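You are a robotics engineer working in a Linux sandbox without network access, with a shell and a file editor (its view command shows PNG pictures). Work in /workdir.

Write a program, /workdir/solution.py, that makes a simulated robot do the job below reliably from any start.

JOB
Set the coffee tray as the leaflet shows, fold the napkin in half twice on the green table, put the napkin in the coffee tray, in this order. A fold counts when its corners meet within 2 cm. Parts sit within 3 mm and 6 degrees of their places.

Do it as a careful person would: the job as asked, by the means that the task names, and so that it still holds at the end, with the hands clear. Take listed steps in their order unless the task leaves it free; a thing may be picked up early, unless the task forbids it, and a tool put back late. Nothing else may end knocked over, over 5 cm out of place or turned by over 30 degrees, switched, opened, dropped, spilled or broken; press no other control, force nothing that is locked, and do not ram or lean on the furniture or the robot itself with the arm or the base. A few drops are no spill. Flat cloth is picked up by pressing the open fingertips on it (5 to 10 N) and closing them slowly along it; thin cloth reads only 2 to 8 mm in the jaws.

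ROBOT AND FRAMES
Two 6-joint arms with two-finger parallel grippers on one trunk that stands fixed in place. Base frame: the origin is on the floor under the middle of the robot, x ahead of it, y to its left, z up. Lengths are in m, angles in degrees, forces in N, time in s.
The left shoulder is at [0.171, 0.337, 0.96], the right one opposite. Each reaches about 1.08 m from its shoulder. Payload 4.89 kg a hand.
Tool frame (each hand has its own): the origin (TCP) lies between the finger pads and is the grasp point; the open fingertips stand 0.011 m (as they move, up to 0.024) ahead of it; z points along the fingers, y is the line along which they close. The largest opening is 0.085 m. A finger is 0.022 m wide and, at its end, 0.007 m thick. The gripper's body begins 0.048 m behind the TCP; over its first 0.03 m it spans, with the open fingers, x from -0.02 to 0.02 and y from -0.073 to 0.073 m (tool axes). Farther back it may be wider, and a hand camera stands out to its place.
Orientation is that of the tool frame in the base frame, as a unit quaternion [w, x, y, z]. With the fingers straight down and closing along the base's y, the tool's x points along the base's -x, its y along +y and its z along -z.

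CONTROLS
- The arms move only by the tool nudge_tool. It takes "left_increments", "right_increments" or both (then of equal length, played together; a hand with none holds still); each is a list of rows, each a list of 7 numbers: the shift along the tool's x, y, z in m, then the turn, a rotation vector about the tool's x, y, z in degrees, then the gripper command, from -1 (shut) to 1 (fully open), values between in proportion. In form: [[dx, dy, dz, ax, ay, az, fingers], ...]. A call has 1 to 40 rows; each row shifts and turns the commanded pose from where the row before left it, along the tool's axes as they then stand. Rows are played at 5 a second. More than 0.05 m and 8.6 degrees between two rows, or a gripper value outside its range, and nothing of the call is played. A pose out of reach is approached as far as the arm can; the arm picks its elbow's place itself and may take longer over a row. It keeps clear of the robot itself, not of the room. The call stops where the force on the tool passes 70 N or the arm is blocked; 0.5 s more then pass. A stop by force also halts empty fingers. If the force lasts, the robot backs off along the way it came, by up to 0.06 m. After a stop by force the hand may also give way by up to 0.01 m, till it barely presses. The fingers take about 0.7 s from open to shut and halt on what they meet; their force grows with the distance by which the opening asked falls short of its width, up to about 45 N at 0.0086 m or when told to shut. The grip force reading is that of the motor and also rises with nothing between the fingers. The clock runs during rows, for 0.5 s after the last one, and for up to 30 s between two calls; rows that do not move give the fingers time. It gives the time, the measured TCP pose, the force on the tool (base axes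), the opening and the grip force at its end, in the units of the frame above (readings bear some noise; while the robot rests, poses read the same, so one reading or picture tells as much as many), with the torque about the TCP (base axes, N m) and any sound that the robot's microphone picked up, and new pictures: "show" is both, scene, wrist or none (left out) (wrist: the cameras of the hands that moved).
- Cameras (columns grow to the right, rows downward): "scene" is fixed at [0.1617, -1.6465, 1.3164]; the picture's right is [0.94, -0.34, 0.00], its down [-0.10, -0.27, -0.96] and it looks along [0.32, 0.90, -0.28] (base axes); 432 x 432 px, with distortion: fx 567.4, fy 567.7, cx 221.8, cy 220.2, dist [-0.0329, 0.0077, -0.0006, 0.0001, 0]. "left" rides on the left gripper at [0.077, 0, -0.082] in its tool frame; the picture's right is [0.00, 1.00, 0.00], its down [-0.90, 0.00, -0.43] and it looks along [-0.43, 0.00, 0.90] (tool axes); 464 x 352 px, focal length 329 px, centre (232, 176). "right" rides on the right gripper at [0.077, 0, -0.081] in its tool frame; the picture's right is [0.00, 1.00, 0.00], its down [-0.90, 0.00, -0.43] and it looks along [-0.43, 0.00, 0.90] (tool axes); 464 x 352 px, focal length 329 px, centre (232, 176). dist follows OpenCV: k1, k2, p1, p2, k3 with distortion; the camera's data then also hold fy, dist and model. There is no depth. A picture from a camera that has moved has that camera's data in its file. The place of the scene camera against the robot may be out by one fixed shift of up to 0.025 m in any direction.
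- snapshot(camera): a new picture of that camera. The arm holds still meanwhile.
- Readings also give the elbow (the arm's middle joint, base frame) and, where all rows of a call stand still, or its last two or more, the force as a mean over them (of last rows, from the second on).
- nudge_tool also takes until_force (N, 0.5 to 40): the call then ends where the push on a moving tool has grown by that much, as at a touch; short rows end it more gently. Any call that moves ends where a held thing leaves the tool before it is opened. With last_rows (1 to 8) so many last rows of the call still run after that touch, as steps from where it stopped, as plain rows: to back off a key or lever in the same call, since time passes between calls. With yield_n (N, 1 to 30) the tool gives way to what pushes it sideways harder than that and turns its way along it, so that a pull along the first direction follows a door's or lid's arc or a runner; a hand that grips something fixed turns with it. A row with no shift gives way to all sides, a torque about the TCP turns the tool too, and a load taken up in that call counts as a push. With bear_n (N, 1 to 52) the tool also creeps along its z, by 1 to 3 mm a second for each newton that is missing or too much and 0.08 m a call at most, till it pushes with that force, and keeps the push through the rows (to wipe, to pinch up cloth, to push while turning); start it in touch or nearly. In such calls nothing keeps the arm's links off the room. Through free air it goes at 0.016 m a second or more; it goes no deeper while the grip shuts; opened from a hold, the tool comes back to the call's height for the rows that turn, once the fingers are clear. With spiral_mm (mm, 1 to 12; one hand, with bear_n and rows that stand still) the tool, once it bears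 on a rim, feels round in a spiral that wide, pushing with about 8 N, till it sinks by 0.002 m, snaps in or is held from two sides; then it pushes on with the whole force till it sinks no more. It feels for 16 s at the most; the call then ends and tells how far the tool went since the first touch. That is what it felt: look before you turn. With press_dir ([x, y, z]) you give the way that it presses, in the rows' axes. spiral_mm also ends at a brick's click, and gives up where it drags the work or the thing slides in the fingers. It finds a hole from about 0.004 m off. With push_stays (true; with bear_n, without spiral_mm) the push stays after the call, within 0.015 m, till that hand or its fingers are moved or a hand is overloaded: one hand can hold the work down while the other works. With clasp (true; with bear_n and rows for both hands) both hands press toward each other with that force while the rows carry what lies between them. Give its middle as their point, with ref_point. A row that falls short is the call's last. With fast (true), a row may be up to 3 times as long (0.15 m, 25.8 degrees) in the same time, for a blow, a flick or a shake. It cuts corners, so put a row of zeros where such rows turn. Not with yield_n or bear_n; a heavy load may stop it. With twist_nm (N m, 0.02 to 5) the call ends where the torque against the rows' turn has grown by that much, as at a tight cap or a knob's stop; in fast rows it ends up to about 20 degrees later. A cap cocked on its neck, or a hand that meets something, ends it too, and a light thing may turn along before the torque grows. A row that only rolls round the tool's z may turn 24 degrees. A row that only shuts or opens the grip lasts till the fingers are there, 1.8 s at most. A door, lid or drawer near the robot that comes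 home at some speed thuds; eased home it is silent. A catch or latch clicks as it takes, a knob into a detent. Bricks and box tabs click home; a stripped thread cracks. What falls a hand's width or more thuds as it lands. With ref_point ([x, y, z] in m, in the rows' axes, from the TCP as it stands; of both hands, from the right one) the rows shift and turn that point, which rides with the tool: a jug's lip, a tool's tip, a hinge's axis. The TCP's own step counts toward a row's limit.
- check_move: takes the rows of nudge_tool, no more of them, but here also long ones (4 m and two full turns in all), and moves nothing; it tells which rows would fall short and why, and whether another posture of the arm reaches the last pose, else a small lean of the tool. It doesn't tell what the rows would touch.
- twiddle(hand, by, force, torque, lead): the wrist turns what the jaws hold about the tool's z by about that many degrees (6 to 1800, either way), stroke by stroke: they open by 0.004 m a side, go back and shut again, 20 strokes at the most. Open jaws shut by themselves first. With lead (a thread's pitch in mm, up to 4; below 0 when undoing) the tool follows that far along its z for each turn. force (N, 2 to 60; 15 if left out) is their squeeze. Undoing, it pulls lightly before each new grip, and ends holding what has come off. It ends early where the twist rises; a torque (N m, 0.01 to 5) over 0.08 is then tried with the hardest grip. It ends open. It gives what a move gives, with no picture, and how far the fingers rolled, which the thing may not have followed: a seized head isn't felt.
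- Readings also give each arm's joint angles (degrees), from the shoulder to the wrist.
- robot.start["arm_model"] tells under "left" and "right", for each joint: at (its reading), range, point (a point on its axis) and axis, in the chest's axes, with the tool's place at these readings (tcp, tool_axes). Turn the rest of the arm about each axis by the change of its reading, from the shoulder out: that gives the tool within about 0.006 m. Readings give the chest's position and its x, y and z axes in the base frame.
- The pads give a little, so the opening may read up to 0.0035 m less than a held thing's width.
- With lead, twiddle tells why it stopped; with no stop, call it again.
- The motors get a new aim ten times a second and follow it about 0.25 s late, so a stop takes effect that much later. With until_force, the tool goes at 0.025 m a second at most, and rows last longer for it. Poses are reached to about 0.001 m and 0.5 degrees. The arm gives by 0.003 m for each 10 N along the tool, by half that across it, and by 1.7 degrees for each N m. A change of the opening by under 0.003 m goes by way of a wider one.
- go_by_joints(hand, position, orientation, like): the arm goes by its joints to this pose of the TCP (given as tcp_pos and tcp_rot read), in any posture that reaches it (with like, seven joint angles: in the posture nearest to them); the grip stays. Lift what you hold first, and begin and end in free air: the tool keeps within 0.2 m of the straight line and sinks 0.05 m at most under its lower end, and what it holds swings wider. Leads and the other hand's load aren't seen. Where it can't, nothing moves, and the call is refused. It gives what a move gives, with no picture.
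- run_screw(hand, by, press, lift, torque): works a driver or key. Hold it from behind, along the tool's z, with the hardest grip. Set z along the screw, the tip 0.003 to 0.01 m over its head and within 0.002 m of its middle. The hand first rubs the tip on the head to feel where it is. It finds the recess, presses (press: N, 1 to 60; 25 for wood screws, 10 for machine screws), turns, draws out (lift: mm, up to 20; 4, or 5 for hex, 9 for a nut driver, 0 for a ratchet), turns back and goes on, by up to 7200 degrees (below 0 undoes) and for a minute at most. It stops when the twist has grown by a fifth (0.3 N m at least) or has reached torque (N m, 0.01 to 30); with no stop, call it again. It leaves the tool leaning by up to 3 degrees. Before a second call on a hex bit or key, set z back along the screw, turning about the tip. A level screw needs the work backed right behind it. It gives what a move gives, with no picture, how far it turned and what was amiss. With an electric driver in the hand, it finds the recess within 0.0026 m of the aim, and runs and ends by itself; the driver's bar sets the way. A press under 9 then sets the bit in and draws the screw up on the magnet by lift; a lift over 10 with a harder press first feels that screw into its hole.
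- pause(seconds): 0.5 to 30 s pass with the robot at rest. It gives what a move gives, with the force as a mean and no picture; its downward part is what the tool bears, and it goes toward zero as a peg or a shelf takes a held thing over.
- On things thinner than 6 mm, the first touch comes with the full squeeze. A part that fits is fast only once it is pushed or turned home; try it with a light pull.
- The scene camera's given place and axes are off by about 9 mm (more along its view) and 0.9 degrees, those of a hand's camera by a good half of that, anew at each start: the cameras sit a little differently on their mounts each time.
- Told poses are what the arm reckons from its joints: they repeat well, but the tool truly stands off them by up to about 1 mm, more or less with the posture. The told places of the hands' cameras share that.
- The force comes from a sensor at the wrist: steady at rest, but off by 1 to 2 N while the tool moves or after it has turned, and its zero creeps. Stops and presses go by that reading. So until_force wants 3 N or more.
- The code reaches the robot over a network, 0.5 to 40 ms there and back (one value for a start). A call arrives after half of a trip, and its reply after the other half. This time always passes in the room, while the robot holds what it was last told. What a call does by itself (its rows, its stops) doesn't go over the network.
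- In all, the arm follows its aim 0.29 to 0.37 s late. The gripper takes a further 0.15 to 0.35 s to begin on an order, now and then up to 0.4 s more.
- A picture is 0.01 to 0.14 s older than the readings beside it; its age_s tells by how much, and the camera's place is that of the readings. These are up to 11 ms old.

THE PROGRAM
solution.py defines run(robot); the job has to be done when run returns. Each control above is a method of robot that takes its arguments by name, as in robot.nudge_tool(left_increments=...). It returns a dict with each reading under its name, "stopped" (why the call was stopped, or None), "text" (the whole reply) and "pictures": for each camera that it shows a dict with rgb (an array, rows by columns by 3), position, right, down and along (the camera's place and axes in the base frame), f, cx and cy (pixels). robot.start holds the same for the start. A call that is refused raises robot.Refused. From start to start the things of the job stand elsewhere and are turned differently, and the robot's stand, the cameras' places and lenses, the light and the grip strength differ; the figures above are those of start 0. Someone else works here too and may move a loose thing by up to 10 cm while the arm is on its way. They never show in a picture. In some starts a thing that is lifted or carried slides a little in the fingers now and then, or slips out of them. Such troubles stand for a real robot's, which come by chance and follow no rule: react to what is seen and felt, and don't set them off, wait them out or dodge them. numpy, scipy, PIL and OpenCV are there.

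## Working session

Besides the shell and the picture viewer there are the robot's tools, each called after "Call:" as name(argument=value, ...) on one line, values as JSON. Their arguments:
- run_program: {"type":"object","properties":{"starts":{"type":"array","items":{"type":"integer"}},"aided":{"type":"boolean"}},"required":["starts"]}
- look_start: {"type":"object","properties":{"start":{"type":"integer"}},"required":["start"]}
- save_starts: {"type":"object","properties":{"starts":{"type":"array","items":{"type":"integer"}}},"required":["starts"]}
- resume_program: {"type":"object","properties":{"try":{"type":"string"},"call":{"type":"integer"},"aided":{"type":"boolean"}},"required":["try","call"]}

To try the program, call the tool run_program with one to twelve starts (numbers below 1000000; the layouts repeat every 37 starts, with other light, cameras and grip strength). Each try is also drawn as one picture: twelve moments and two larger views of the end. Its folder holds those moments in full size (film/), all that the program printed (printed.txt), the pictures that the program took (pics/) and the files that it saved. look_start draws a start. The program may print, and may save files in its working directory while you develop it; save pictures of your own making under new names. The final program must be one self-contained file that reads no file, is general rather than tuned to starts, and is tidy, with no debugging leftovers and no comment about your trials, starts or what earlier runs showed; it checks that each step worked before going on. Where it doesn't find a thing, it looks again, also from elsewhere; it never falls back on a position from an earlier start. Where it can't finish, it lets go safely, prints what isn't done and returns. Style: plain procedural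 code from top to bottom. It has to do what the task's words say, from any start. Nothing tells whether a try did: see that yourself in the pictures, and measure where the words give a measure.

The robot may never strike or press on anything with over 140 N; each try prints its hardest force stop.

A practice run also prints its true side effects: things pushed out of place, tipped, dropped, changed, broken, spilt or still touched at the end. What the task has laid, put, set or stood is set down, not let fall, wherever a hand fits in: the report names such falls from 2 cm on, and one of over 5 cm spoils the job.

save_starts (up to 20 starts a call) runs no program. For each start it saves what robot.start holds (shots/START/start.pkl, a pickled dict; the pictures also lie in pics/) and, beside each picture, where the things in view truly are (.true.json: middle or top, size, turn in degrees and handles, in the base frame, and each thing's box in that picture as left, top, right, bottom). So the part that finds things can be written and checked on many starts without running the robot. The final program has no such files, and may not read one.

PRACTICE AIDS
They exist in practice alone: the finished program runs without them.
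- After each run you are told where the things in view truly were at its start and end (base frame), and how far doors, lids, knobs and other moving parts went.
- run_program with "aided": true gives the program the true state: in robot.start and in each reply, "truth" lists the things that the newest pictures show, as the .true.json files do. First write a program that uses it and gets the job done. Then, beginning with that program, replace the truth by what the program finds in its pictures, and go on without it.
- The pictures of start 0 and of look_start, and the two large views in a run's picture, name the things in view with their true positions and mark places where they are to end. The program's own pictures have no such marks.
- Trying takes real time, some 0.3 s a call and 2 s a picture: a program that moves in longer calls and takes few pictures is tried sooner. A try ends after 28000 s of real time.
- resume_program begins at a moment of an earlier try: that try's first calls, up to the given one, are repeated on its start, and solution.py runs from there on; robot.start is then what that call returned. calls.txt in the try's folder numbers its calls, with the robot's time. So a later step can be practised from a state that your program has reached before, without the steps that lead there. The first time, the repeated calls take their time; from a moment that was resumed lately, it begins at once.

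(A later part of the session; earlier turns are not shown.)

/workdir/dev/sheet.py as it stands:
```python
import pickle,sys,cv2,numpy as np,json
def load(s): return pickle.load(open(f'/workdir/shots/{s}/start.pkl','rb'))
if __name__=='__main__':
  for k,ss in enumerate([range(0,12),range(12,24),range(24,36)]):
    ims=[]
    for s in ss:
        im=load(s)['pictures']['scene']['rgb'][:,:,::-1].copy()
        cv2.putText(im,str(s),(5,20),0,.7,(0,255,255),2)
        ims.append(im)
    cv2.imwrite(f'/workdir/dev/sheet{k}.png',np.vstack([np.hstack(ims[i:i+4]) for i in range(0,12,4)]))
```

View /workdir/dev/sheet0.png

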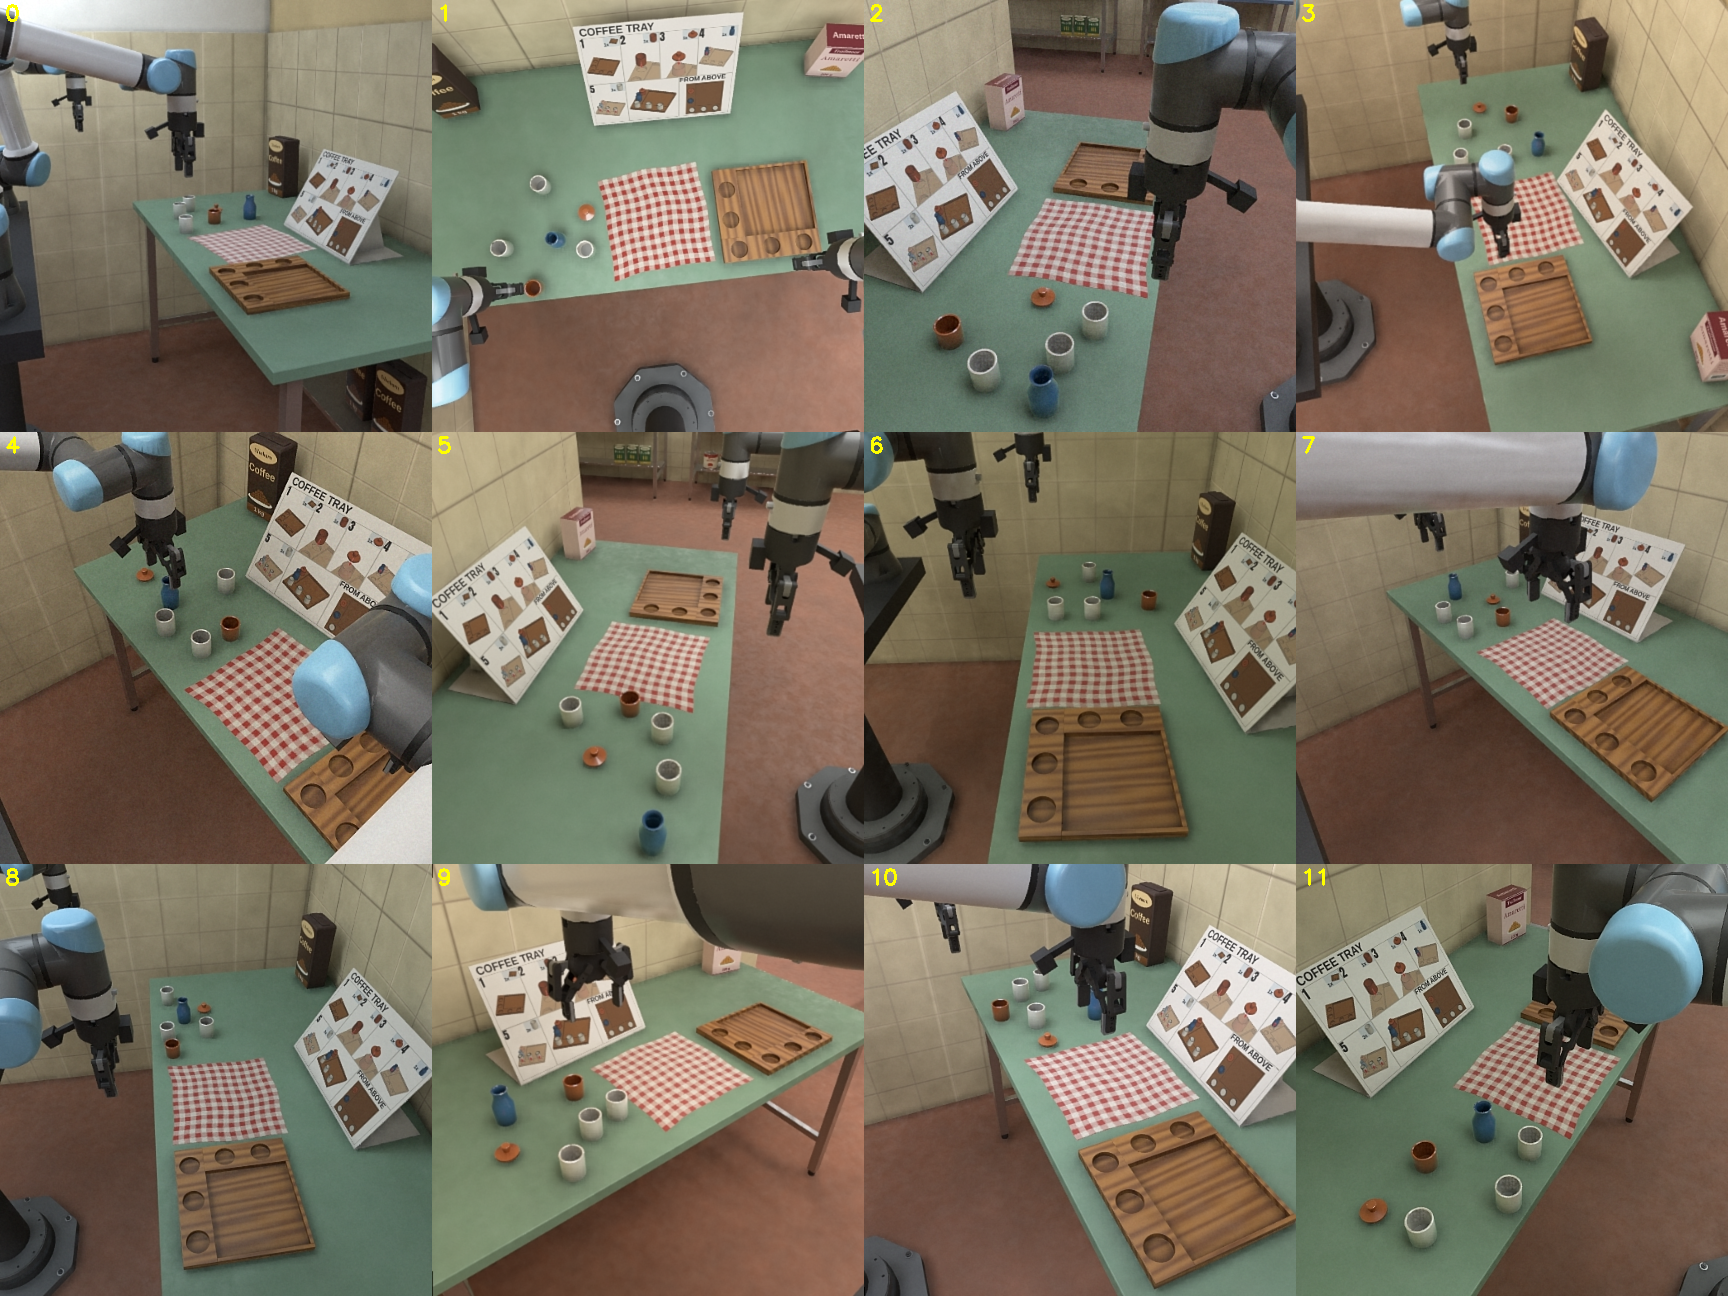

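View /workdir/dev/sheet1.png

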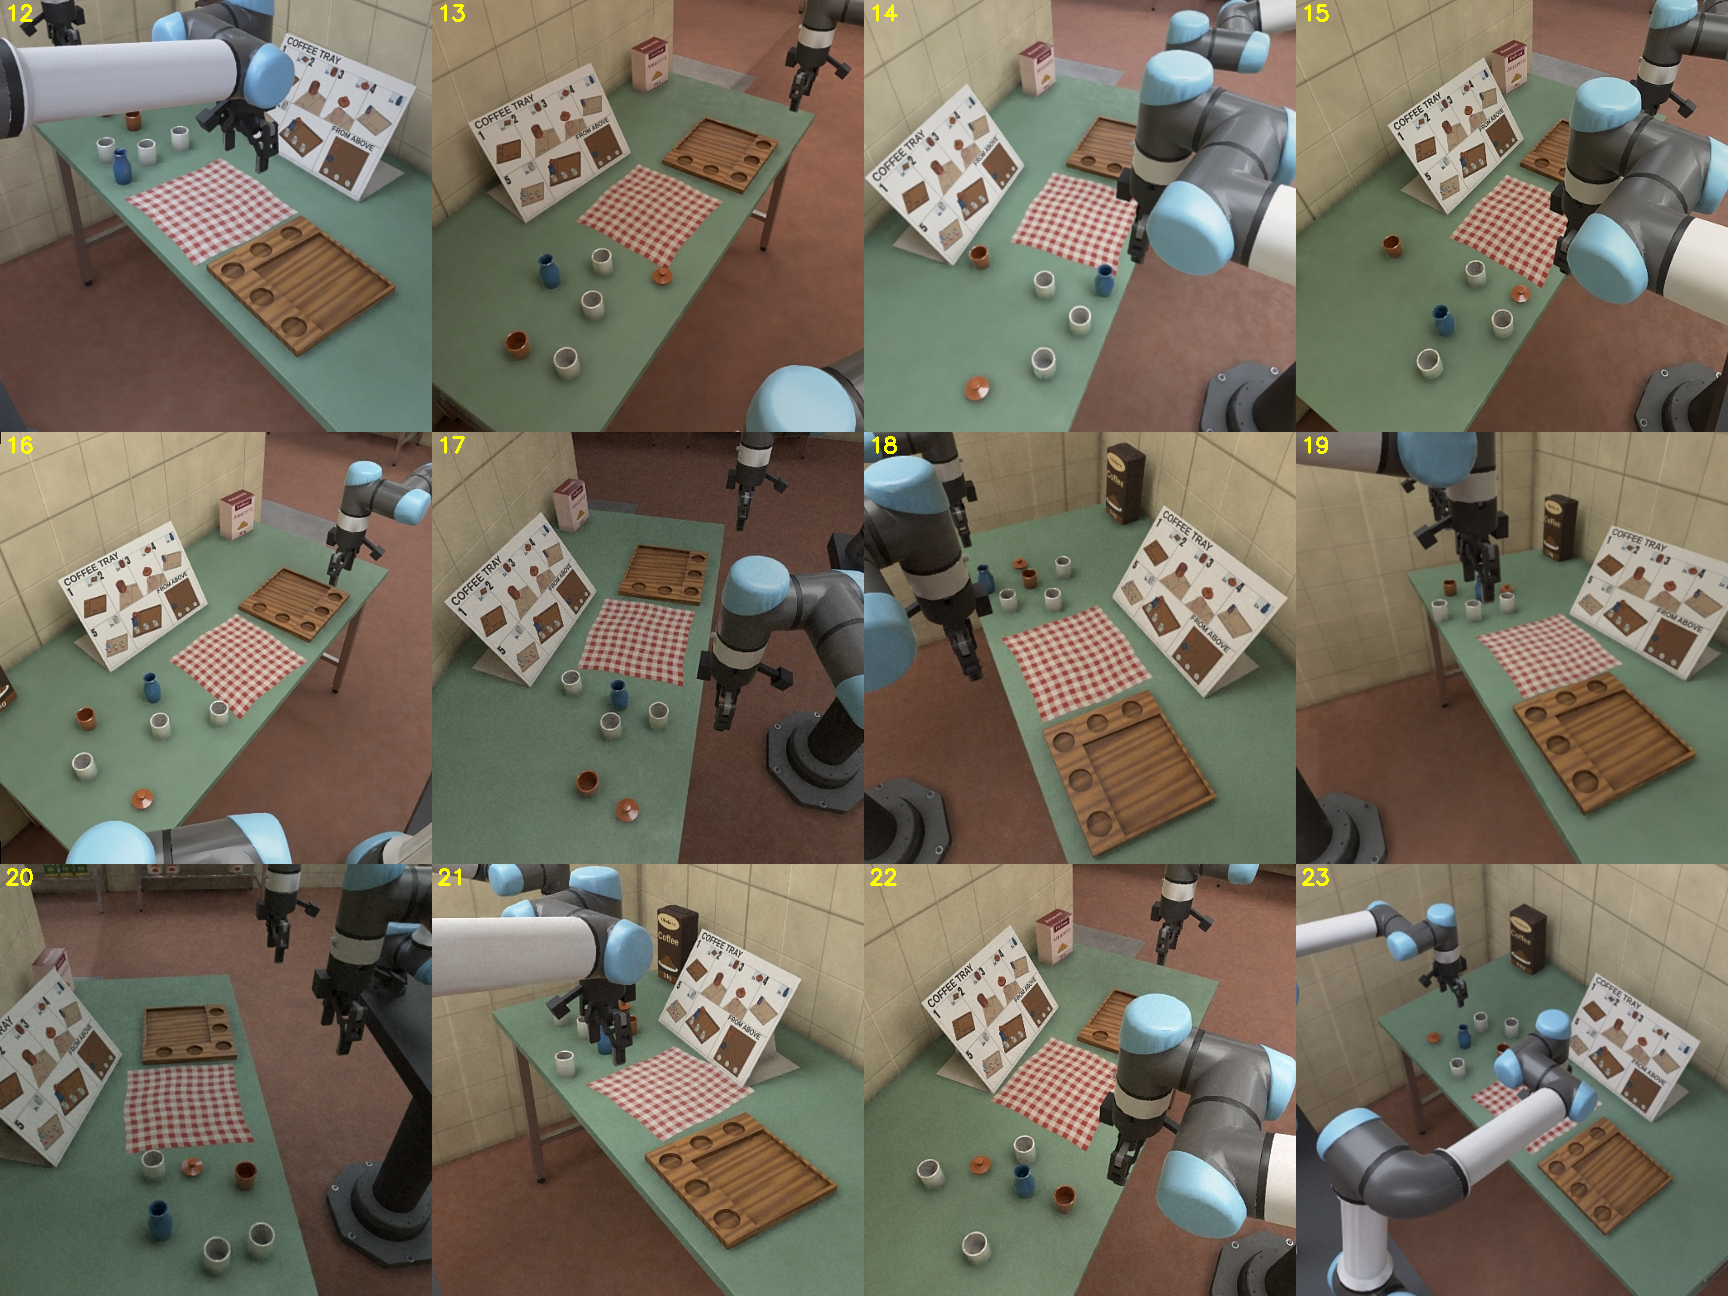

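```bash
cd /workdir; python3 - <<'E'
import json,pickle,numpy as np
for s in range(37):
    t=json.load(open(f'/workdir/shots/{s}/pics/000_scene.true.json'))['things']
    n=[x for x in t if x['name']=='napkin'][0]
    c=np.array(n['own_corners'])
    e=np.roll(c,-1,0)-c
    tr=[x for x in t if x['name']=='coffee tray' and 'centre' in x][0]
    print(s,c[:,:2].tolist(),np.round(np.linalg.norm(e,axis=1),3),np.round(np.degrees(np.arctan2(e[1,1],e[1,0]))),n['top_z'],n['lies_open'], round(c[:,1].min()-tr['centre'][1]-.143,3), round(c[:,0].min()-(tr['centre'][0]-.175),3), set(tuple(x['size']) for x in t if 'size' in x and x['name']!='green table').__len__())
E
```

```text
0 [[0.65, 0.086], [0.702, -0.211], [1.002, -0.164], [0.949, 0.134]] [0.302 0.304 0.303 0.303] 9.0 0.743 1.0 0.026 0.065 6
1 [[0.655, 0.085], [0.682, -0.216], [0.985, -0.194], [0.958, 0.107]] [0.302 0.304 0.302 0.304] 4.0 0.743 1.0 0.021 0.02 6
2 [[0.644, 0.192], [0.655, -0.11], [0.958, -0.105], [0.947, 0.198]] [0.302 0.303 0.303 0.303] 1.0 0.743 1.0 0.027 0.009 6
3 [[0.656, 0.036], [0.675, -0.266], [0.978, -0.253], [0.959, 0.049]] [0.303 0.303 0.303 0.303] 2.0 0.742 1.0 0.021 0.071 6
4 [[0.599, 0.182], [0.624, -0.12], [0.927, -0.1], [0.902, 0.201]] [0.303 0.304 0.302 0.304] 4.0 0.743 1.0 0.017 0.014 6
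5 [[0.657, 0.222], [0.641, -0.08], [0.944, -0.101], [0.959, 0.201]] [0.302 0.304 0.302 0.303] -4.0 0.743 1.0 0.036 0.056 6
6 [[0.598, 0.136], [0.604, -0.167], [0.908, -0.166], [0.902, 0.137]] [0.303 0.304 0.303 0.304] 0.0 0.743 1.0 0.02 0.013 6
7 [[0.677, 0.135], [0.684, -0.167], [0.988, -0.165], [0.98, 0.137]] [0.302 0.304 0.302 0.303] 0.0 0.743 1.0 0.02 0.042 6
8 [[0.671, 0.195], [0.67, -0.107], [0.974, -0.113], [0.974, 0.189]] [0.302 0.304 0.302 0.303] -1.0 0.743 1.0 0.024 0.035 6
9 [[0.622, 0.154], [0.636, -0.148], [0.94, -0.14], [0.926, 0.162]] [0.302 0.304 0.302 0.304] 2.0 0.742 1.0 0.039 0.037 6
10 [[0.622, 0.054], [0.636, -0.248], [0.94, -0.24], [0.926, 0.062]] [0.302 0.304 0.302 0.304] 2.0 0.742 1.0 0.039 0.037 6
11 [[0.585, 0.182], [0.594, -0.12], [0.897, -0.116], [0.888, 0.186]] [0.302 0.303 0.302 0.303] 1.0 0.743 1.0 0.017 0.0 6
12 [[0.604, 0.089], [0.611, -0.213], [0.915, -0.211], [0.907, 0.091]] [0.302 0.304 0.302 0.303] 0.0 0.743 1.0 0.024 0.019 6
13 [[0.767, 0.219], [0.758, -0.083], [1.061, -0.098], [1.071, 0.204]] [0.302 0.303 0.302 0.304] -3.0 0.743 1.0 0.039 0.073 6
14 [[0.609, 0.049], [0.621, -0.253], [0.925, -0.247], [0.913, 0.055]] [0.302 0.304 0.302 0.304] 1.0 0.743 1.0 0.034 0.024 6
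15 [[0.607, 0.173], [0.61, -0.129], [0.914, -0.131], [0.91, 0.171]] [0.302 0.304 0.302 0.303] -0.0 0.743 1.0 0.056 0.022 5
16 [[0.629, 0.079], [0.59, -0.221], [0.89, -0.266], [0.929, 0.034]] [0.303 0.303 0.303 0.303] -9.0 0.743 1.0 0.021 0.005 6
17 [[0.627, 0.241], [0.633, -0.061], [0.937, -0.061], [0.931, 0.241]] [0.302 0.304 0.302 0.304] 0.0 0.743 1.0 0.026 0.042 6
18 [[0.613, 0.138], [0.632, -0.164], [0.935, -0.15], [0.916, 0.151]] [0.303 0.303 0.302 0.303] 3.0 0.743 1.0 0.023 0.028 6
19 [[0.654, 0.034], [0.664, -0.268], [0.968, -0.264], [0.958, 0.038]] [0.302 0.304 0.302 0.304] 1.0 0.743 1.0 0.019 0.069 6
20 [[0.627, 0.18], [0.638, -0.122], [0.941, -0.117], [0.93, 0.186]] [0.302 0.303 0.303 0.303] 1.0 0.743 1.0 0.015 0.042 6
21 [[0.641, 0.19], [0.688, -0.109], [0.988, -0.066], [0.942, 0.231]] [0.303 0.303 0.301 0.304] 8.0 0.748 1.0 0.028 0.056 6
22 [[0.695, 0.163], [0.673, -0.139], [0.976, -0.166], [0.997, 0.135]] [0.303 0.304 0.302 0.303] -5.0 0.743 1.0 0.021 0.088 6
23 [[0.622, 0.154], [0.636, -0.148], [0.94, -0.14], [0.926, 0.162]] [0.302 0.304 0.302 0.304] 2.0 0.742 1.0 0.039 0.037 6
24 [[0.597, 0.039], [0.622, -0.262], [0.925, -0.244], [0.9, 0.058]] [0.302 0.304 0.303 0.304] 3.0 0.743 1.0 0.025 0.012 6
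25 [[0.63, 0.039], [0.636, -0.264], [0.94, -0.262], [0.934, 0.04]] [0.303 0.304 0.302 0.304] 0.0 0.743 1.0 0.023 0.045 6
26 [[0.618, 0.036], [0.63, -0.266], [0.934, -0.26], [0.922, 0.042]] [0.302 0.304 0.302 0.304] 1.0 0.743 1.0 0.021 0.033 6
27 [[0.592, 0.159], [0.613, -0.142], [0.917, -0.126], [0.895, 0.176]] [0.302 0.304 0.303 0.303] 3.0 0.743 1.0 0.045 0.007 5
28 [[0.644, 0.149], [0.646, -0.153], [0.95, -0.157], [0.948, 0.146]] [0.302 0.304 0.303 0.304] -1.0 0.743 1.0 0.03 0.059 6
29 [[0.65, 0.204], [0.669, -0.098], [0.972, -0.084], [0.953, 0.218]] [0.303 0.303 0.303 0.303] 3.0 0.743 1.0 0.039 0.015 6
30 [[0.594, 0.087], [0.612, -0.214], [0.916, -0.202], [0.898, 0.1]] [0.302 0.304 0.303 0.304] 2.0 0.743 1.0 0.023 0.009 6
31 [[0.669, 0.264], [0.656, -0.038], [0.96, -0.056], [0.972, 0.246]] [0.302 0.305 0.302 0.304] -3.0 0.743 1.0 0.031 0.071 6
32 [[0.621, 0.033], [0.646, -0.268], [0.949, -0.25], [0.924, 0.052]] [0.302 0.304 0.303 0.304] 3.0 0.743 1.0 0.019 0.036 6
33 [[0.609, 0.131], [0.636, -0.17], [0.939, -0.149], [0.912, 0.152]] [0.302 0.304 0.302 0.304] 4.0 0.743 1.0 0.017 0.024 6
34 [[0.639, 0.131], [0.658, -0.171], [0.962, -0.157], [0.942, 0.145]] [0.303 0.304 0.303 0.303] 3.0 0.743 1.0 0.016 0.054 6
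35 [[0.653, 0.158], [0.696, -0.141], [0.997, -0.105], [0.955, 0.194]] [0.302 0.303 0.302 0.304] 7.0 0.744 1.0 0.046 0.068 6
36 [[0.635, 0.138], [0.662, -0.163], [0.965, -0.141], [0.938, 0.16]] [0.302 0.304 0.302 0.304] 4.0 0.743 1.0 0.024 0.05 6
```

```bash
cd /workdir; cat > dev/lib0.py <<'E'
import numpy as np, cv2, pickle
from scipy.spatial.transform import Rotation as Rot
DOWN=np.array([[-1.,0,0],[0,1,0],[0,0,-1]])
S={}
def pose(h):
    r=S['last']; q=r[h+'_tcp_rot']
    return np.array(r[h+'_tcp_pos']), Rot.from_quat([q[1],q[2],q[3],q[0]]).as_matrix()
def ori(yaw=0,tilt=0,head=None):
    head=yaw if head is None else head
    ax=np.array([np.sin(np.radians(head)),-np.cos(np.radians(head)),0])
    return Rot.from_rotvec(ax*np.radians(tilt)).as_matrix()@Rot.from_euler('z',yaw,degrees=True).as_matrix()@DOWN
def rows_to(p,R,p1,R1,g,step=.04,turn=7.,n=None):
    rv=Rot.from_matrix(R.T@R1).as_rotvec()
    n=n or max(1,int(np.ceil(max(np.linalg.norm(p1-p)/step,np.degrees(np.linalg.norm(rv))/turn))))
    out=[]
    for i in range(n):
        Ri=R@Rot.from_rotvec(rv*i/n).as_matrix()
        out.append([*(Ri.T@(p1-p)/n).tolist(),*np.degrees(rv/n).tolist(),g])
    return out
def move(robot,h,p1,R1=None,g=1.,step=.04,**kw):
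    p,R=pose(h)
    R1=R if R1 is None else R1
    rows=rows_to(p,R,np.array(p1,float),R1,g,step)
    for i in range(0,len(rows),40):
        S['last']=r=robot.nudge_tool(**{h+'_increments':rows[i:i+40]},**kw)
        if r['stopped']: print('stopped',r['stopped']); break
    print(h,np.round(p1,4),'->',r[h+'_tcp_pos'],r['time'],r[h+'_joint angles'],r[h+'_ft_force'],r[h+'_gripper_width'])
    return r
E
cat dev/lib0.py > solution.py; cat >> solution.py <<'E'
def run(robot):
    S['last']=robot.start
    move(robot,'left',[.55,.45,1.05],ori())
    move(robot,'right',[.75,-.1,1.0],ori(0,30))
    r=robot.snapshot(camera='right'); print(r['text'], r.keys())
    for y in (-.17,-.07,.03):
        move(robot,'right',[.92,y,.98],ori(0,25,0))
        robot.snapshot(camera='right')
        move(robot,'right',[.92,y,.92],ori(0,25,0))
        robot.snapshot(camera='right')
    move(robot,'right',[.7,-.38,1.0],ori(0,0,0))
    robot.snapshot(camera='right')
    move(robot,'right',[.85,-.38,1.0],ori(0,-25,0))
    robot.snapshot(camera='right')
    move(robot,'left',[.70,.28,1.05],ori())
    robot.snapshot(camera='left')
    move(robot,'left',[.78,.28,.9],ori())
    robot.snapshot(camera='left')
    print(robot.check_move(left_increments=[[0,-.6,0,0,0,0,1]])['text'])
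E
```

```text
(no output)
```

Call:
run_program(starts=[0], aided=true)

```text
start 0: the program ran to its end; ended at 24 s after 24 calls; force stops 0; side effects: none; picture: runs/004_start0/film.png
truly, at the start (base frame, m): coffee beaker middle [0.754, 0.403, 0.768], turned 151.0 degrees; coffee beaker middle [0.666, 0.142, 0.768], turned -98.0 degrees; coffee beaker middle [0.693, 0.317, 0.768], turned -30.0 degrees; sugar pot middle [0.793, 0.215, 0.763], turned 142.0 degrees; sugar pot lid middle [0.85, 0.357, 0.755], turned -86.0 degrees; milk carafe middle [0.934, 0.223, 0.783], turned 125.0 degrees; napkin middle [0.831, -0.041, 0.74], its own corners [[0.65, 0.086, 0.741], [0.702, -0.211, 0.741], [1.002, -0.164, 0.741], [0.949, 0.134, 0.741]], 100% lying open; green table top [0.935, -0.07, 0.74], turned -90.0 degrees; coffee tray top [0.791, -0.411, 0.746], turned -90.0 degrees; coffee tray middle [0.76, -0.38, 0.749], turned -90.0 degrees
truly, at the end (base frame, m): coffee beaker middle [0.754, 0.403, 0.768], turned 151.0 degrees; coffee beaker middle [0.666, 0.142, 0.768], turned -98.0 degrees; coffee beaker middle [0.693, 0.317, 0.768], turned -30.0 degrees; sugar pot middle [0.793, 0.215, 0.763], turned 142.0 degrees; sugar pot lid middle [0.85, 0.357, 0.755], turned -86.0 degrees; milk carafe middle [0.934, 0.223, 0.783], turned 125.0 degrees; napkin middle [0.831, -0.041, 0.74], its own corners [[0.65, 0.086, 0.741], [0.702, -0.211, 0.741], [1.002, -0.164, 0.741], [0.949, 0.134, 0.741]], 100% lying open; green table top [0.935, -0.07, 0.74], turned -90.0 degrees; coffee tray top [0.791, -0.411, 0.746], turned -90.0 degrees; coffee tray middle [0.76, -0.38, 0.749], turned -90.0 degrees; leaflet middle [1.112, -0.11, 0.873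], turned -89.0 degrees
left [0.55 0.45 1.05] -> [0.5504, 0.4498, 1.05] 2.2 [-19.3, -1.1, 0.0, 104.8, 103.7, 90.1, -19.3] [0.1, 0.1, -0.7] 0.0853
right [ 0.75 -0.1   1.  ] -> [0.7502, -0.1002, 1.0002] 5.2 [17.5, 28.1, 0.0, 88.2, 144.9, 98.7, 15.3] [-0.1, -1.6, 0.0] 0.0853
taken dict_keys(['stopped', 'text', 'taken', 'truth', 'pictures'])
right [ 0.92 -0.17  0.98] -> [0.9198, -0.1686, 0.981] 7.7 [8.7, 47.6, 0.0, 55.5, 128.0, 93.8, 8.0] [0.3, -1.3, 0.3] 0.0853
right [ 0.92 -0.17  0.92] -> [0.9201, -0.1702, 0.9191] 8.9 [8.6, 50.4, 0.0, 59.7, 135.0, 93.7, 7.9] [0.2, -1.3, -0.1] 0.0853
right [ 0.92 -0.07  0.98] -> [0.92, -0.0701, 0.9797] 10.2 [15.5, 54.1, 0.0, 43.2, 121.2, 96.4, 14.0] [0.3, -1.3, -0.3] 0.0853
right [ 0.92 -0.07  0.92] -> [0.92, -0.0698, 0.921] 11.2 [15.6, 56.1, 0.0, 48.5, 128.9, 96.6, 13.9] [-0.2, -1.3, 0.2] 0.0853
right [0.92 0.03 0.98] -> [0.92, 0.0304, 0.9801] 12.7 [22.0, 65.9, 0.0, 20.4, 109.7, 99.3, 20.4] [-0.2, -1.6, 0.0] 0.0853
right [0.92 0.03 0.92] -> [0.9201, 0.0301, 0.9202] 13.7 [21.9, 66.1, 0.0, 28.5, 117.9, 98.7, 19.9] [-0.2, -1.4, 0.2] 0.0853
right [ 0.7  -0.38  1.  ] -> [0.6997, -0.3807, 0.9991] 16.9 [-8.6, 20.8, 0.0, 86.4, 107.5, 89.8, -8.8] [-0.3, -0.2, -0.8] 0.0853
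right [ 0.85 -0.38  1.  ] -> [0.8312, -0.3807, 0.9988] 18.7 [-6.3, 67.5, 0.0, 1.9, 47.5, 92.5, -5.5] [0.2, 0.6, -0.9] 0.0853
left [0.7  0.28 1.05] -> [0.7, 0.2806, 1.0497] 21.5 [0.5, 21.3, 0.0, 78.2, 99.4, 90.0, 0.5] [-0.3, 0.1, 0.1] 0.0853
left [0.78 0.28 0.9 ] -> [0.7791, 0.2792, 0.9007] 24.0 [0.5, 37.7, 0.0, 75.4, 113.1, 90.0, 0.5] [0.3, 0.2, -0.8] 0.0853
left hand would fall short: row 1 (row 1: joint 3 at its end (1 is at the shoulder); short by 0.187 m and 0.0 degrees; no clear posture reaches the last pose from here)
```

```bash
cd /workdir; ls runs/004_start0 runs/004_start0/pics; cat runs/004_start0/calls.txt | head -8; cat > dev/mont.py <<'E'
import sys,cv2,numpy as np,glob
# mont.py out cols scale [flip] files...
out,cols,sc=sys.argv[1],int(sys.argv[2]),float(sys.argv[3])
fs=sys.argv[4:]; flip=False
if fs[0]=='flip': flip=True; fs=fs[1:]
ims=[]
for f in fs:
    im=cv2.imread(f)
    if flip: im=im[::-1,::-1].copy()
    im=cv2.resize(im,None,fx=sc,fy=sc,interpolation=cv2.INTER_CUBIC if sc>=1 else cv2.INTER_AREA)
    cv2.putText(im,f.split('/')[-1][:-4],(3,14),0,.5,(0,255,255),1)
    ims.append(im)
H=max(i.shape[0] for i in ims);W=max(i.shape[1] for i in ims)
ims=[cv2.copyMakeBorder(i,0,H-i.shape[0],0,W-i.shape[1],0) for i in ims]
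while len(ims)%cols: ims.append(ims[0]*0)
cv2.imwrite(out,np.vstack([np.hstack(ims[i:i+cols]) for i in range(0,len(ims),cols)]))
E
python3 dev/mont.py dev/m.png 4 1 flip $(ls runs/004_start0/pics/*.png | grep -v 000_)
```

```text
runs/004_start0:
calls.txt
film
film.png
pics
printed.txt
solution.py

runs/004_start0/pics:
000_left.json
000_left.png
000_right.json
000_right.png
000_scene.json
000_scene.png
004_right.json
004_right.png
006_right.json
006_right.png
008_right.json
008_right.png
011_right.json
011_right.png
013_right.json
013_right.png
015_right.json
015_right.png
017_right.json
017_right.png
020_right.json
020_right.png
022_right.json
022_right.png
024_left.json
024_left.png
027_left.json
027_left.png
1 2.2 s nudge_tool
2 5.2 s nudge_tool
3 5.2 s snapshot
4 7.7 s nudge_tool
5 7.7 s snapshot
6 8.9 s nudge_tool
7 8.9 s snapshot
8 10.2 s nudge_tool
```

View /workdir/dev/m.png

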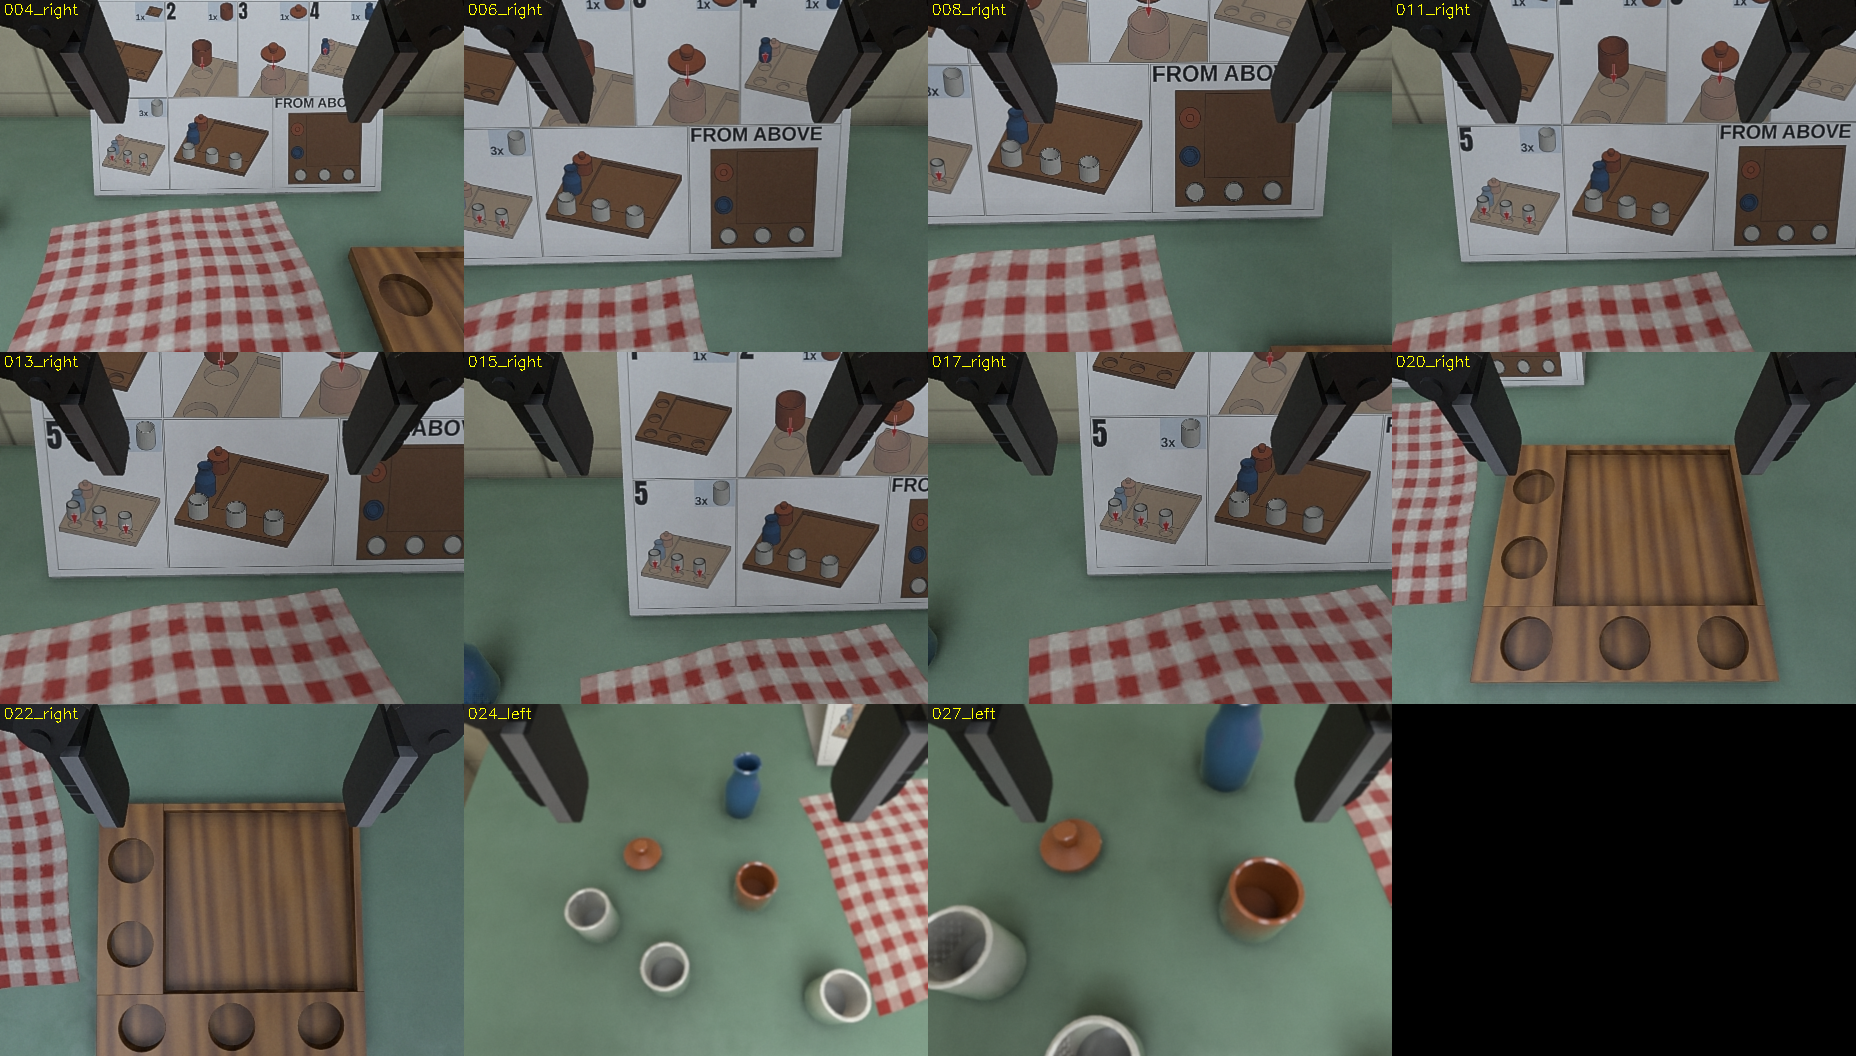

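```bash
cd /workdir; cat > dev/t1.py <<'E'
import pickle,numpy as np,cv2,json
from scipy.spatial.transform import Rotation as Rot
from sheet import load
np.set_printoptions(precision=4,suppress=True,linewidth=200)
def proj(p,P):
    d=P-np.array(p['position']); x=d@p['right'];y=d@p['down'];z=d@p['along']
    x=x/z;y=y/z
    if 'dist' in p:
        k1,k2,p1,p2,k3=p['dist'];r=x*x+y*y;s=1+k1*r+k2*r*r+k3*r**3
        x,y=x*s+2*p1*x*y+p2*(r+2*x*x),y*s+p1*(r+2*y*y)+2*p2*x*y
    return np.stack([p['cx']+p['f']*x,p['cy']+p.get('fy',p['f'])*y],-1)
if __name__=='__main__':
  ims=[]
  for s in range(37):
    d=load(s)
    if s<10:
      for h in('left','right'):
        p=d['pictures'][h];q=d[h+'_tcp_rot'];R=Rot.from_quat(q[1:]+q[:1]).as_matrix()
        print(s,h,R.T@(p['position']-d[h+'_tcp_pos']),R.T@p['along'],R.T@p['right'],p['f'],p['cx'],p['cy'],p.get('dist'),p['rgb'].shape)
    t=json.load(open(f'/workdir/shots/{s}/pics/000_scene.true.json'))['things']
    tr=np.array([x for x in t if x['name']=='coffee tray' and 'centre' in x][0]['centre'])
    c=tr+[.352,.27,.124]
    u,v=np.meshgrid(np.linspace(-.25,.25,300),np.linspace(.17,-.17,204))
    P=c+u[...,None]*np.array([0,-1,0])+v[...,None]*np.array([.42,0,.9])
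    m=proj(d['pictures']['scene'],P).astype('f4')
    ims.append(cv2.remap(d['pictures']['scene']['rgb'],m,None,cv2.INTER_CUBIC)[:,:,::-1])
  ims=ims[1:]
  cv2.imwrite('/workdir/dev/m.png',np.vstack([np.hstack(ims[i:i+6]) for i in range(0,36,6)]))
  print(sorted(set((load(s)['pictures'][h]['f'],'dist' in load(s)['pictures'][h]) for s in range(37) for h in ('left','right'))))
E
cd dev; python3 t1.py
```

```text
0 left [ 0.076  -0.0003 -0.0811] [-0.4293 -0.001   0.9031] [-0.0008  1.      0.0006] 329.4 232.0 176.0 None (352, 464, 3)
0 right [ 0.0782  0.0011 -0.0814] [-0.43   -0.0017  0.9028] [-0.001   1.      0.0014] 329.4 232.0 176.0 None (352, 464, 3)
1 left [ 0.076   0.0001 -0.081 ] [-0.4316  0.0012  0.9021] [-0.0001  1.     -0.0013] 329.4 232.0 176.0 None (352, 464, 3)
1 right [ 0.0787 -0.     -0.0814] [-0.4315  0.0004  0.9021] [-0.0008  1.     -0.0009] 329.4 232.0 176.0 None (352, 464, 3)
2 left [ 0.0789  0.0006 -0.0806] [-0.4315 -0.0001  0.9021] [-0.0006  1.     -0.0002] 329.4 232.0 176.0 None (352, 464, 3)
2 right [ 0.0764 -0.0013 -0.0813] [-0.4311 -0.0005  0.9023] [-0.0005  1.      0.0004] 329.4 232.0 176.0 None (352, 464, 3)
3 left [ 0.0768  0.0006 -0.0811] [-0.4306  0.0012  0.9025] [ 0.0021  1.     -0.0003] 329.4 232.0 176.0 None (352, 464, 3)
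3 right [ 0.0772 -0.0015 -0.0816] [-0.4297  0.0029  0.903 ] [ 0.0022  1.     -0.0022] 329.4 232.0 176.0 None (352, 464, 3)
4 left [ 0.076  -0.0001 -0.0812] [-0.4302  0.0013  0.9027] [-0.0001  1.     -0.0015] 329.4 232.0 176.0 None (352, 464, 3)
4 right [ 0.0784  0.0005 -0.0817] [-0.4295  0.0005  0.9031] [-0.0008  1.     -0.001 ] 329.4 232.0 176.0 None (352, 464, 3)
5 left [ 0.0762  0.0006 -0.0813] [-0.4306  0.0015  0.9025] [-0.0008  1.     -0.0021] 329.4 232.0 176.0 None (352, 464, 3)
5 right [ 0.0782 -0.0009 -0.0815] [-0.4297  0.0022  0.903 ] [-0.0006  1.     -0.0027] 329.4 232.0 176.0 None (352, 464, 3)
6 left [ 0.0763 -0.0001 -0.0808] [-0.4313  0.0011  0.9023] [ 0.0005  1.     -0.001 ] 329.4 232.0 176.0 None (352, 464, 3)
6 right [ 0.078   0.0001 -0.0816] [-0.4305  0.002   0.9027] [ 0.0018  1.     -0.0014] 329.4 232.0 176.0 None (352, 464, 3)
7 left [ 0.0771 -0.0007 -0.0812] [-0.4313 -0.0006  0.9022] [-0.0009  1.      0.0003] 329.4 232.0 176.0 None (352, 464, 3)
7 right [ 0.0763  0.0016 -0.0815] [-0.4313 -0.0003  0.9023] [-0.0003  1.      0.0002] 329.4 232.0 176.0 None (352, 464, 3)
8 left [ 0.0767 -0.0012 -0.0814] [-0.4314 -0.0017  0.9021] [-0.0014  1.      0.0013] 329.4 232.0 176.0 None (352, 464, 3)
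8 right [ 0.0771  0.0021 -0.0816] [-0.4316 -0.0028  0.9021] [-0.0018  1.      0.0022] 329.4 232.0 176.0 None (352, 464, 3)
9 left [ 0.0758  0.     -0.0809] [-0.4318 -0.0011  0.902 ] [-0.0005  1.      0.0009] 329.4 232.0 176.0 None (352, 464, 3)
9 right [ 0.0789 -0.0002 -0.0813] [-0.4318 -0.0014  0.902 ] [-0.0007  1.      0.0012] 329.4 232.0 176.0 None (352, 464, 3)
[(329.4, False)]
```

View /workdir/dev/m.png

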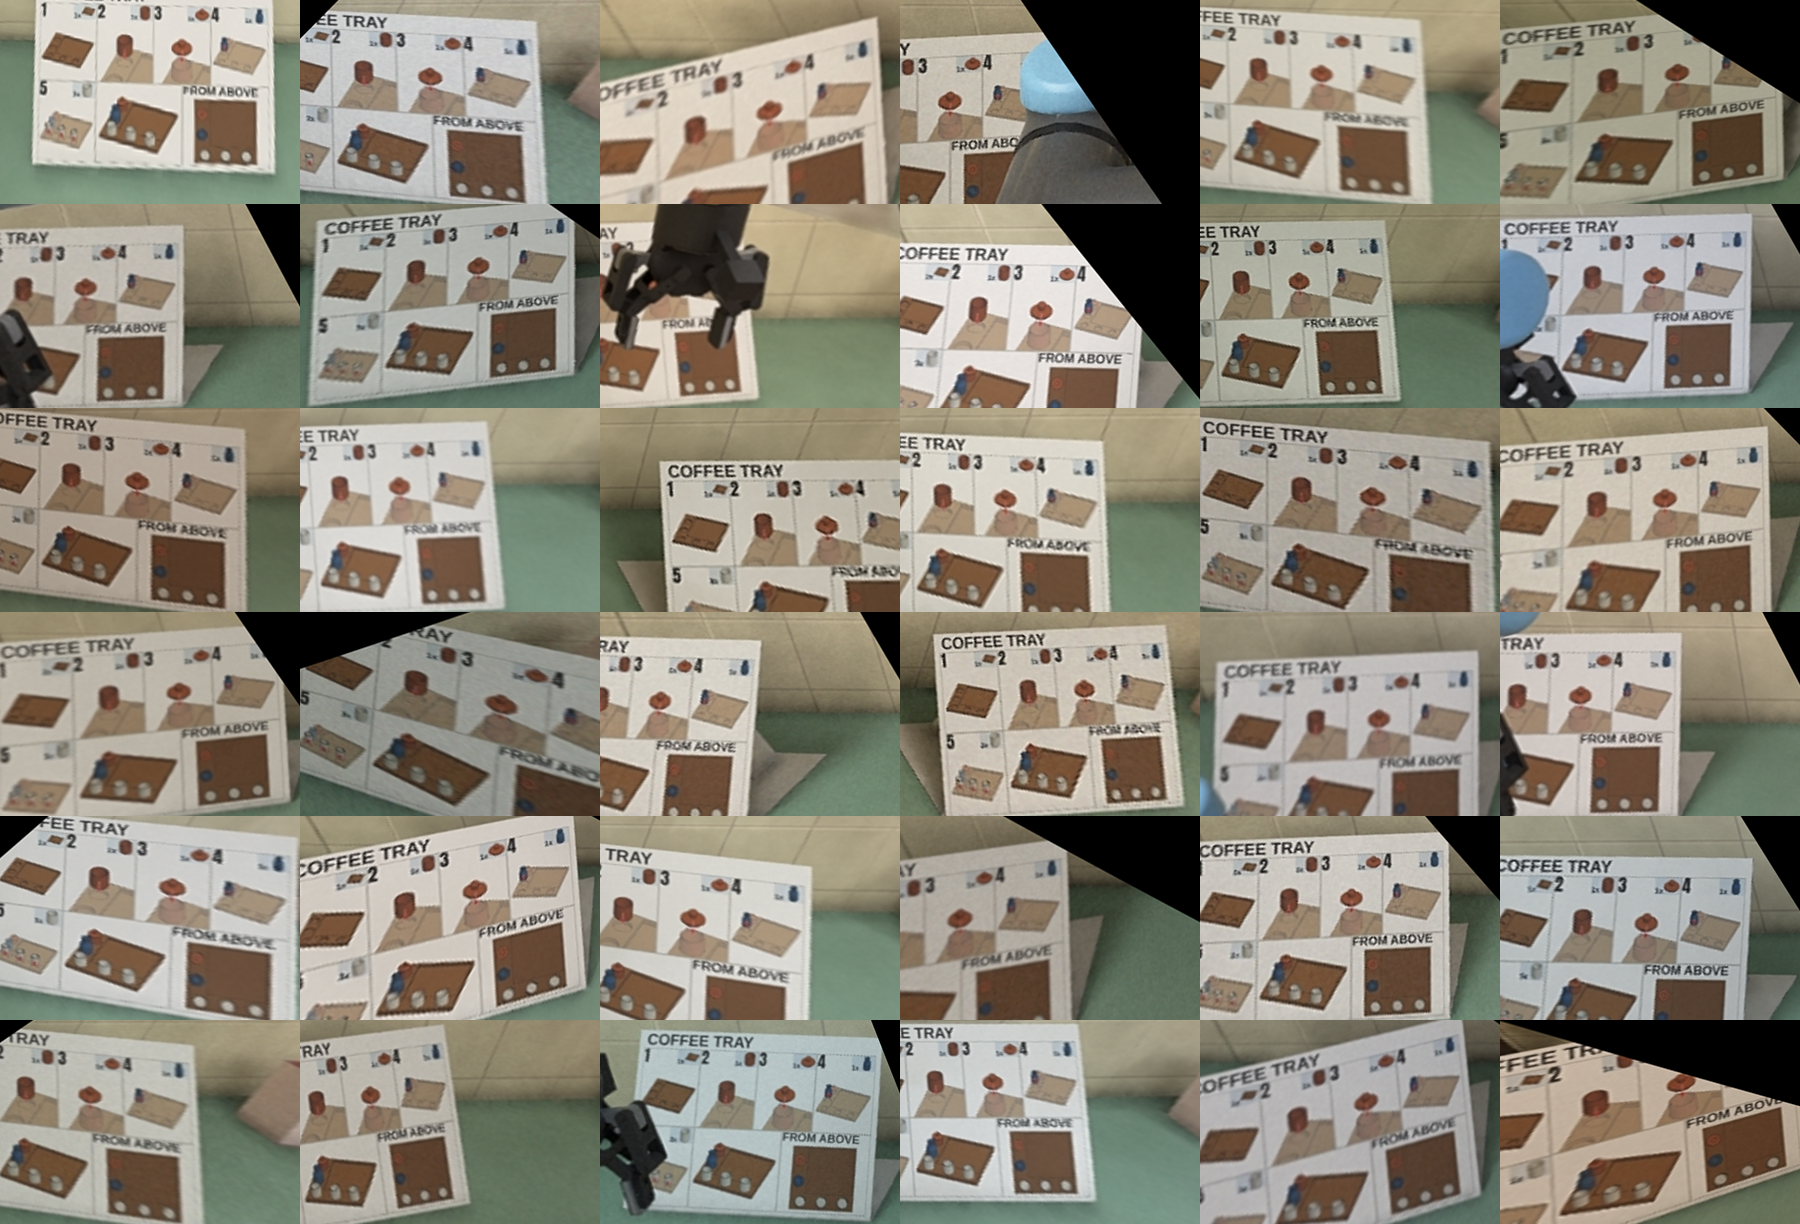

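```bash
cd /workdir; cat > dev/lib1.py <<'E'
import numpy as np, cv2, pickle
from scipy.spatial.transform import Rotation as Rot
np.set_printoptions(precision=4,suppress=True,linewidth=200)
DOWN=np.array([[-1.,0,0],[0,1,0],[0,0,-1]])
S={'grip':{'left':.085,'right':.085}}
A=np.array
def pose(h):
    r=S['last']; q=r[h+'_tcp_rot']
    return np.array(r[h+'_tcp_pos']), Rot.from_quat([q[1],q[2],q[3],q[0]]).as_matrix()
def ori(yaw=0,tilt=0):
    return Rot.from_euler('z',yaw,degrees=True).as_matrix()@Rot.from_euler('y',-tilt,degrees=True).as_matrix()@DOWN
def gcmd(w): return float(np.clip(2*w/.085-1,-1,1))
def play(paths,**kw):
    rows={}
    for h,path in paths.items():
        p,R=pose(h); out=[]
        for p1,R1,w in path:
            out.append([*(R.T@(p1-p)).tolist(),*np.degrees(Rot.from_matrix(R.T@R1).as_rotvec()).tolist(),gcmd(w)])
            p,R=p1,R1
        rows[h]=out; S['grip'][h]=w
    n=len(out)
    for i in range(0,n,40):
        S['last']=r=S['robot'].nudge_tool(**{h+'_increments':v[i:i+40] for h,v in rows.items()},**kw)
        if r['stopped']: print('stopped',r['stopped']); break
    for h in paths:
        print('  %.1f'%r['time'],h,np.round(paths[h][-1][0],4),'->',r[h+'_tcp_pos'],r[h+'_ft_force'],r[h+'_gripper_width'],r[h+'_grasp_force'])
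    return r
def go(goals,step=.04,turn=7.5,n=1,**kw):
    # goals: hand -> (p,R,w), None keeps
    full={}
    for h,(p1,R1,w) in goals.items():
        p,R=pose(h); w0=S['grip'][h]
        p1=p if p1 is None else A(p1,float); R1=R if R1 is None else R1; w=w0 if w is None else w
        rv=Rot.from_matrix(R.T@R1).as_rotvec()
        n=max(n,int(np.ceil(max(np.linalg.norm(p1-p)/step,np.degrees(np.linalg.norm(rv))/turn))))
        full[h]=p,R,w0,p1,rv,w
    return play({h:[(p+(p1-p)*t,R@Rot.from_rotvec(rv*t).as_matrix(),w0+(w-w0)*t) for t in np.arange(1,n+1)/n] for h,(p,R,w0,p1,rv,w) in full.items()},**kw)
def snap(c):
    r=S['robot'].snapshot(camera=c)
    for t in r.get('truth',[]):
        if t['name']=='napkin': print('   napkin',c,t['own_corners'],t['top_z'],t['lies_open'],{k:v for k,v in t.items() if k not in('name','own_corners','top_z','lies_open','corners','box','centre')}); S['nap']=A(t['own_corners'])
    return r['pictures'][c]
def begin(robot):
    S['robot']=robot; S['last']=robot.start
    for h in('left','right'): S['grip'][h]=robot.start[h+'_gripper_width']
    for t in robot.start.get('truth',[]):
        if t['name']=='napkin': S['nap']=A(t['own_corners'])
def tip(w):
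    return float(np.interp(w,[0,.02,.04,.06,.085],[.024,.0238,.022,.0185,.011]))
E
cat dev/lib1.py > solution.py; cat >> solution.py <<'E'
def run(robot):
    begin(robot)
    NL,NR,FR,FL=S['nap']
    # fingertip heights on the bare table
    go({'left':([.66,.52,.85],ori(),.085)})
    for w in (.085,.06,.04,.02,0):
        go({'left':([.66,.52,.772],ori(),w)},n=5)
        r=go({'left':([.66,.52,.74],None,None)},step=.002,until_force=4)
        if w==.085: print(r['text'])
        S['last']=robot.pause(seconds=.5); print(w,S['last']['left_tcp_pos'],S['last']['left_ft_force'])
        S['last']=robot.nudge_tool(left_increments=[[0,0,0,0,0,0,gcmd(w)]]*2); print(w,S['last']['left_tcp_pos'],S['last']['left_ft_force'])
    go({'left':([.66,.52,.9],ori(),.085)})
    w=.04
    a=FL+[-.013,-.025,0]; b=FR+[-.013,.025,0]
    go({'left':(a+[0,0,.15],ori(),w),'right':(b+[0,0,.15],ori(),w)})
    go({'left':(a+[0,0,.03],ori(),w),'right':(b+[0,0,.03],ori(),w)})
    snap('left');snap('scene')
    r=go({'left':(None,None,w),'right':(None,None,w)},n=8,bear_n=7);print(r['text'])
    r=go({'left':(None,None,0),'right':(None,None,0)},n=12,bear_n=7);print(r['text'])
    snap('left');snap('right');snap('scene')
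    pl,pr=pose('left')[0],pose('right')[0]
    d=NL-FL+[.02,0,0]
    def arc(p,t): return p+d*(1-np.cos(t))/2+A([0,0,.12*np.sin(t)+.01*t/np.pi])
    for ts in np.split(np.linspace(0,np.pi,33)[1:],4):
        play({'left':[(arc(pl,t),ori(),0) for t in ts],'right':[(arc(pr,t),ori(),0) for t in ts]})
        snap('left');snap('scene')
    go({'left':(None,None,.04),'right':(None,None,.04)},n=5)
    snap('left');snap('scene')
    go({h:(pose(h)[0]+[0,0,.12],None,None) for h in('left','right')})
    snap('left');snap('right');snap('scene')
E
```

```text
(no output)
```

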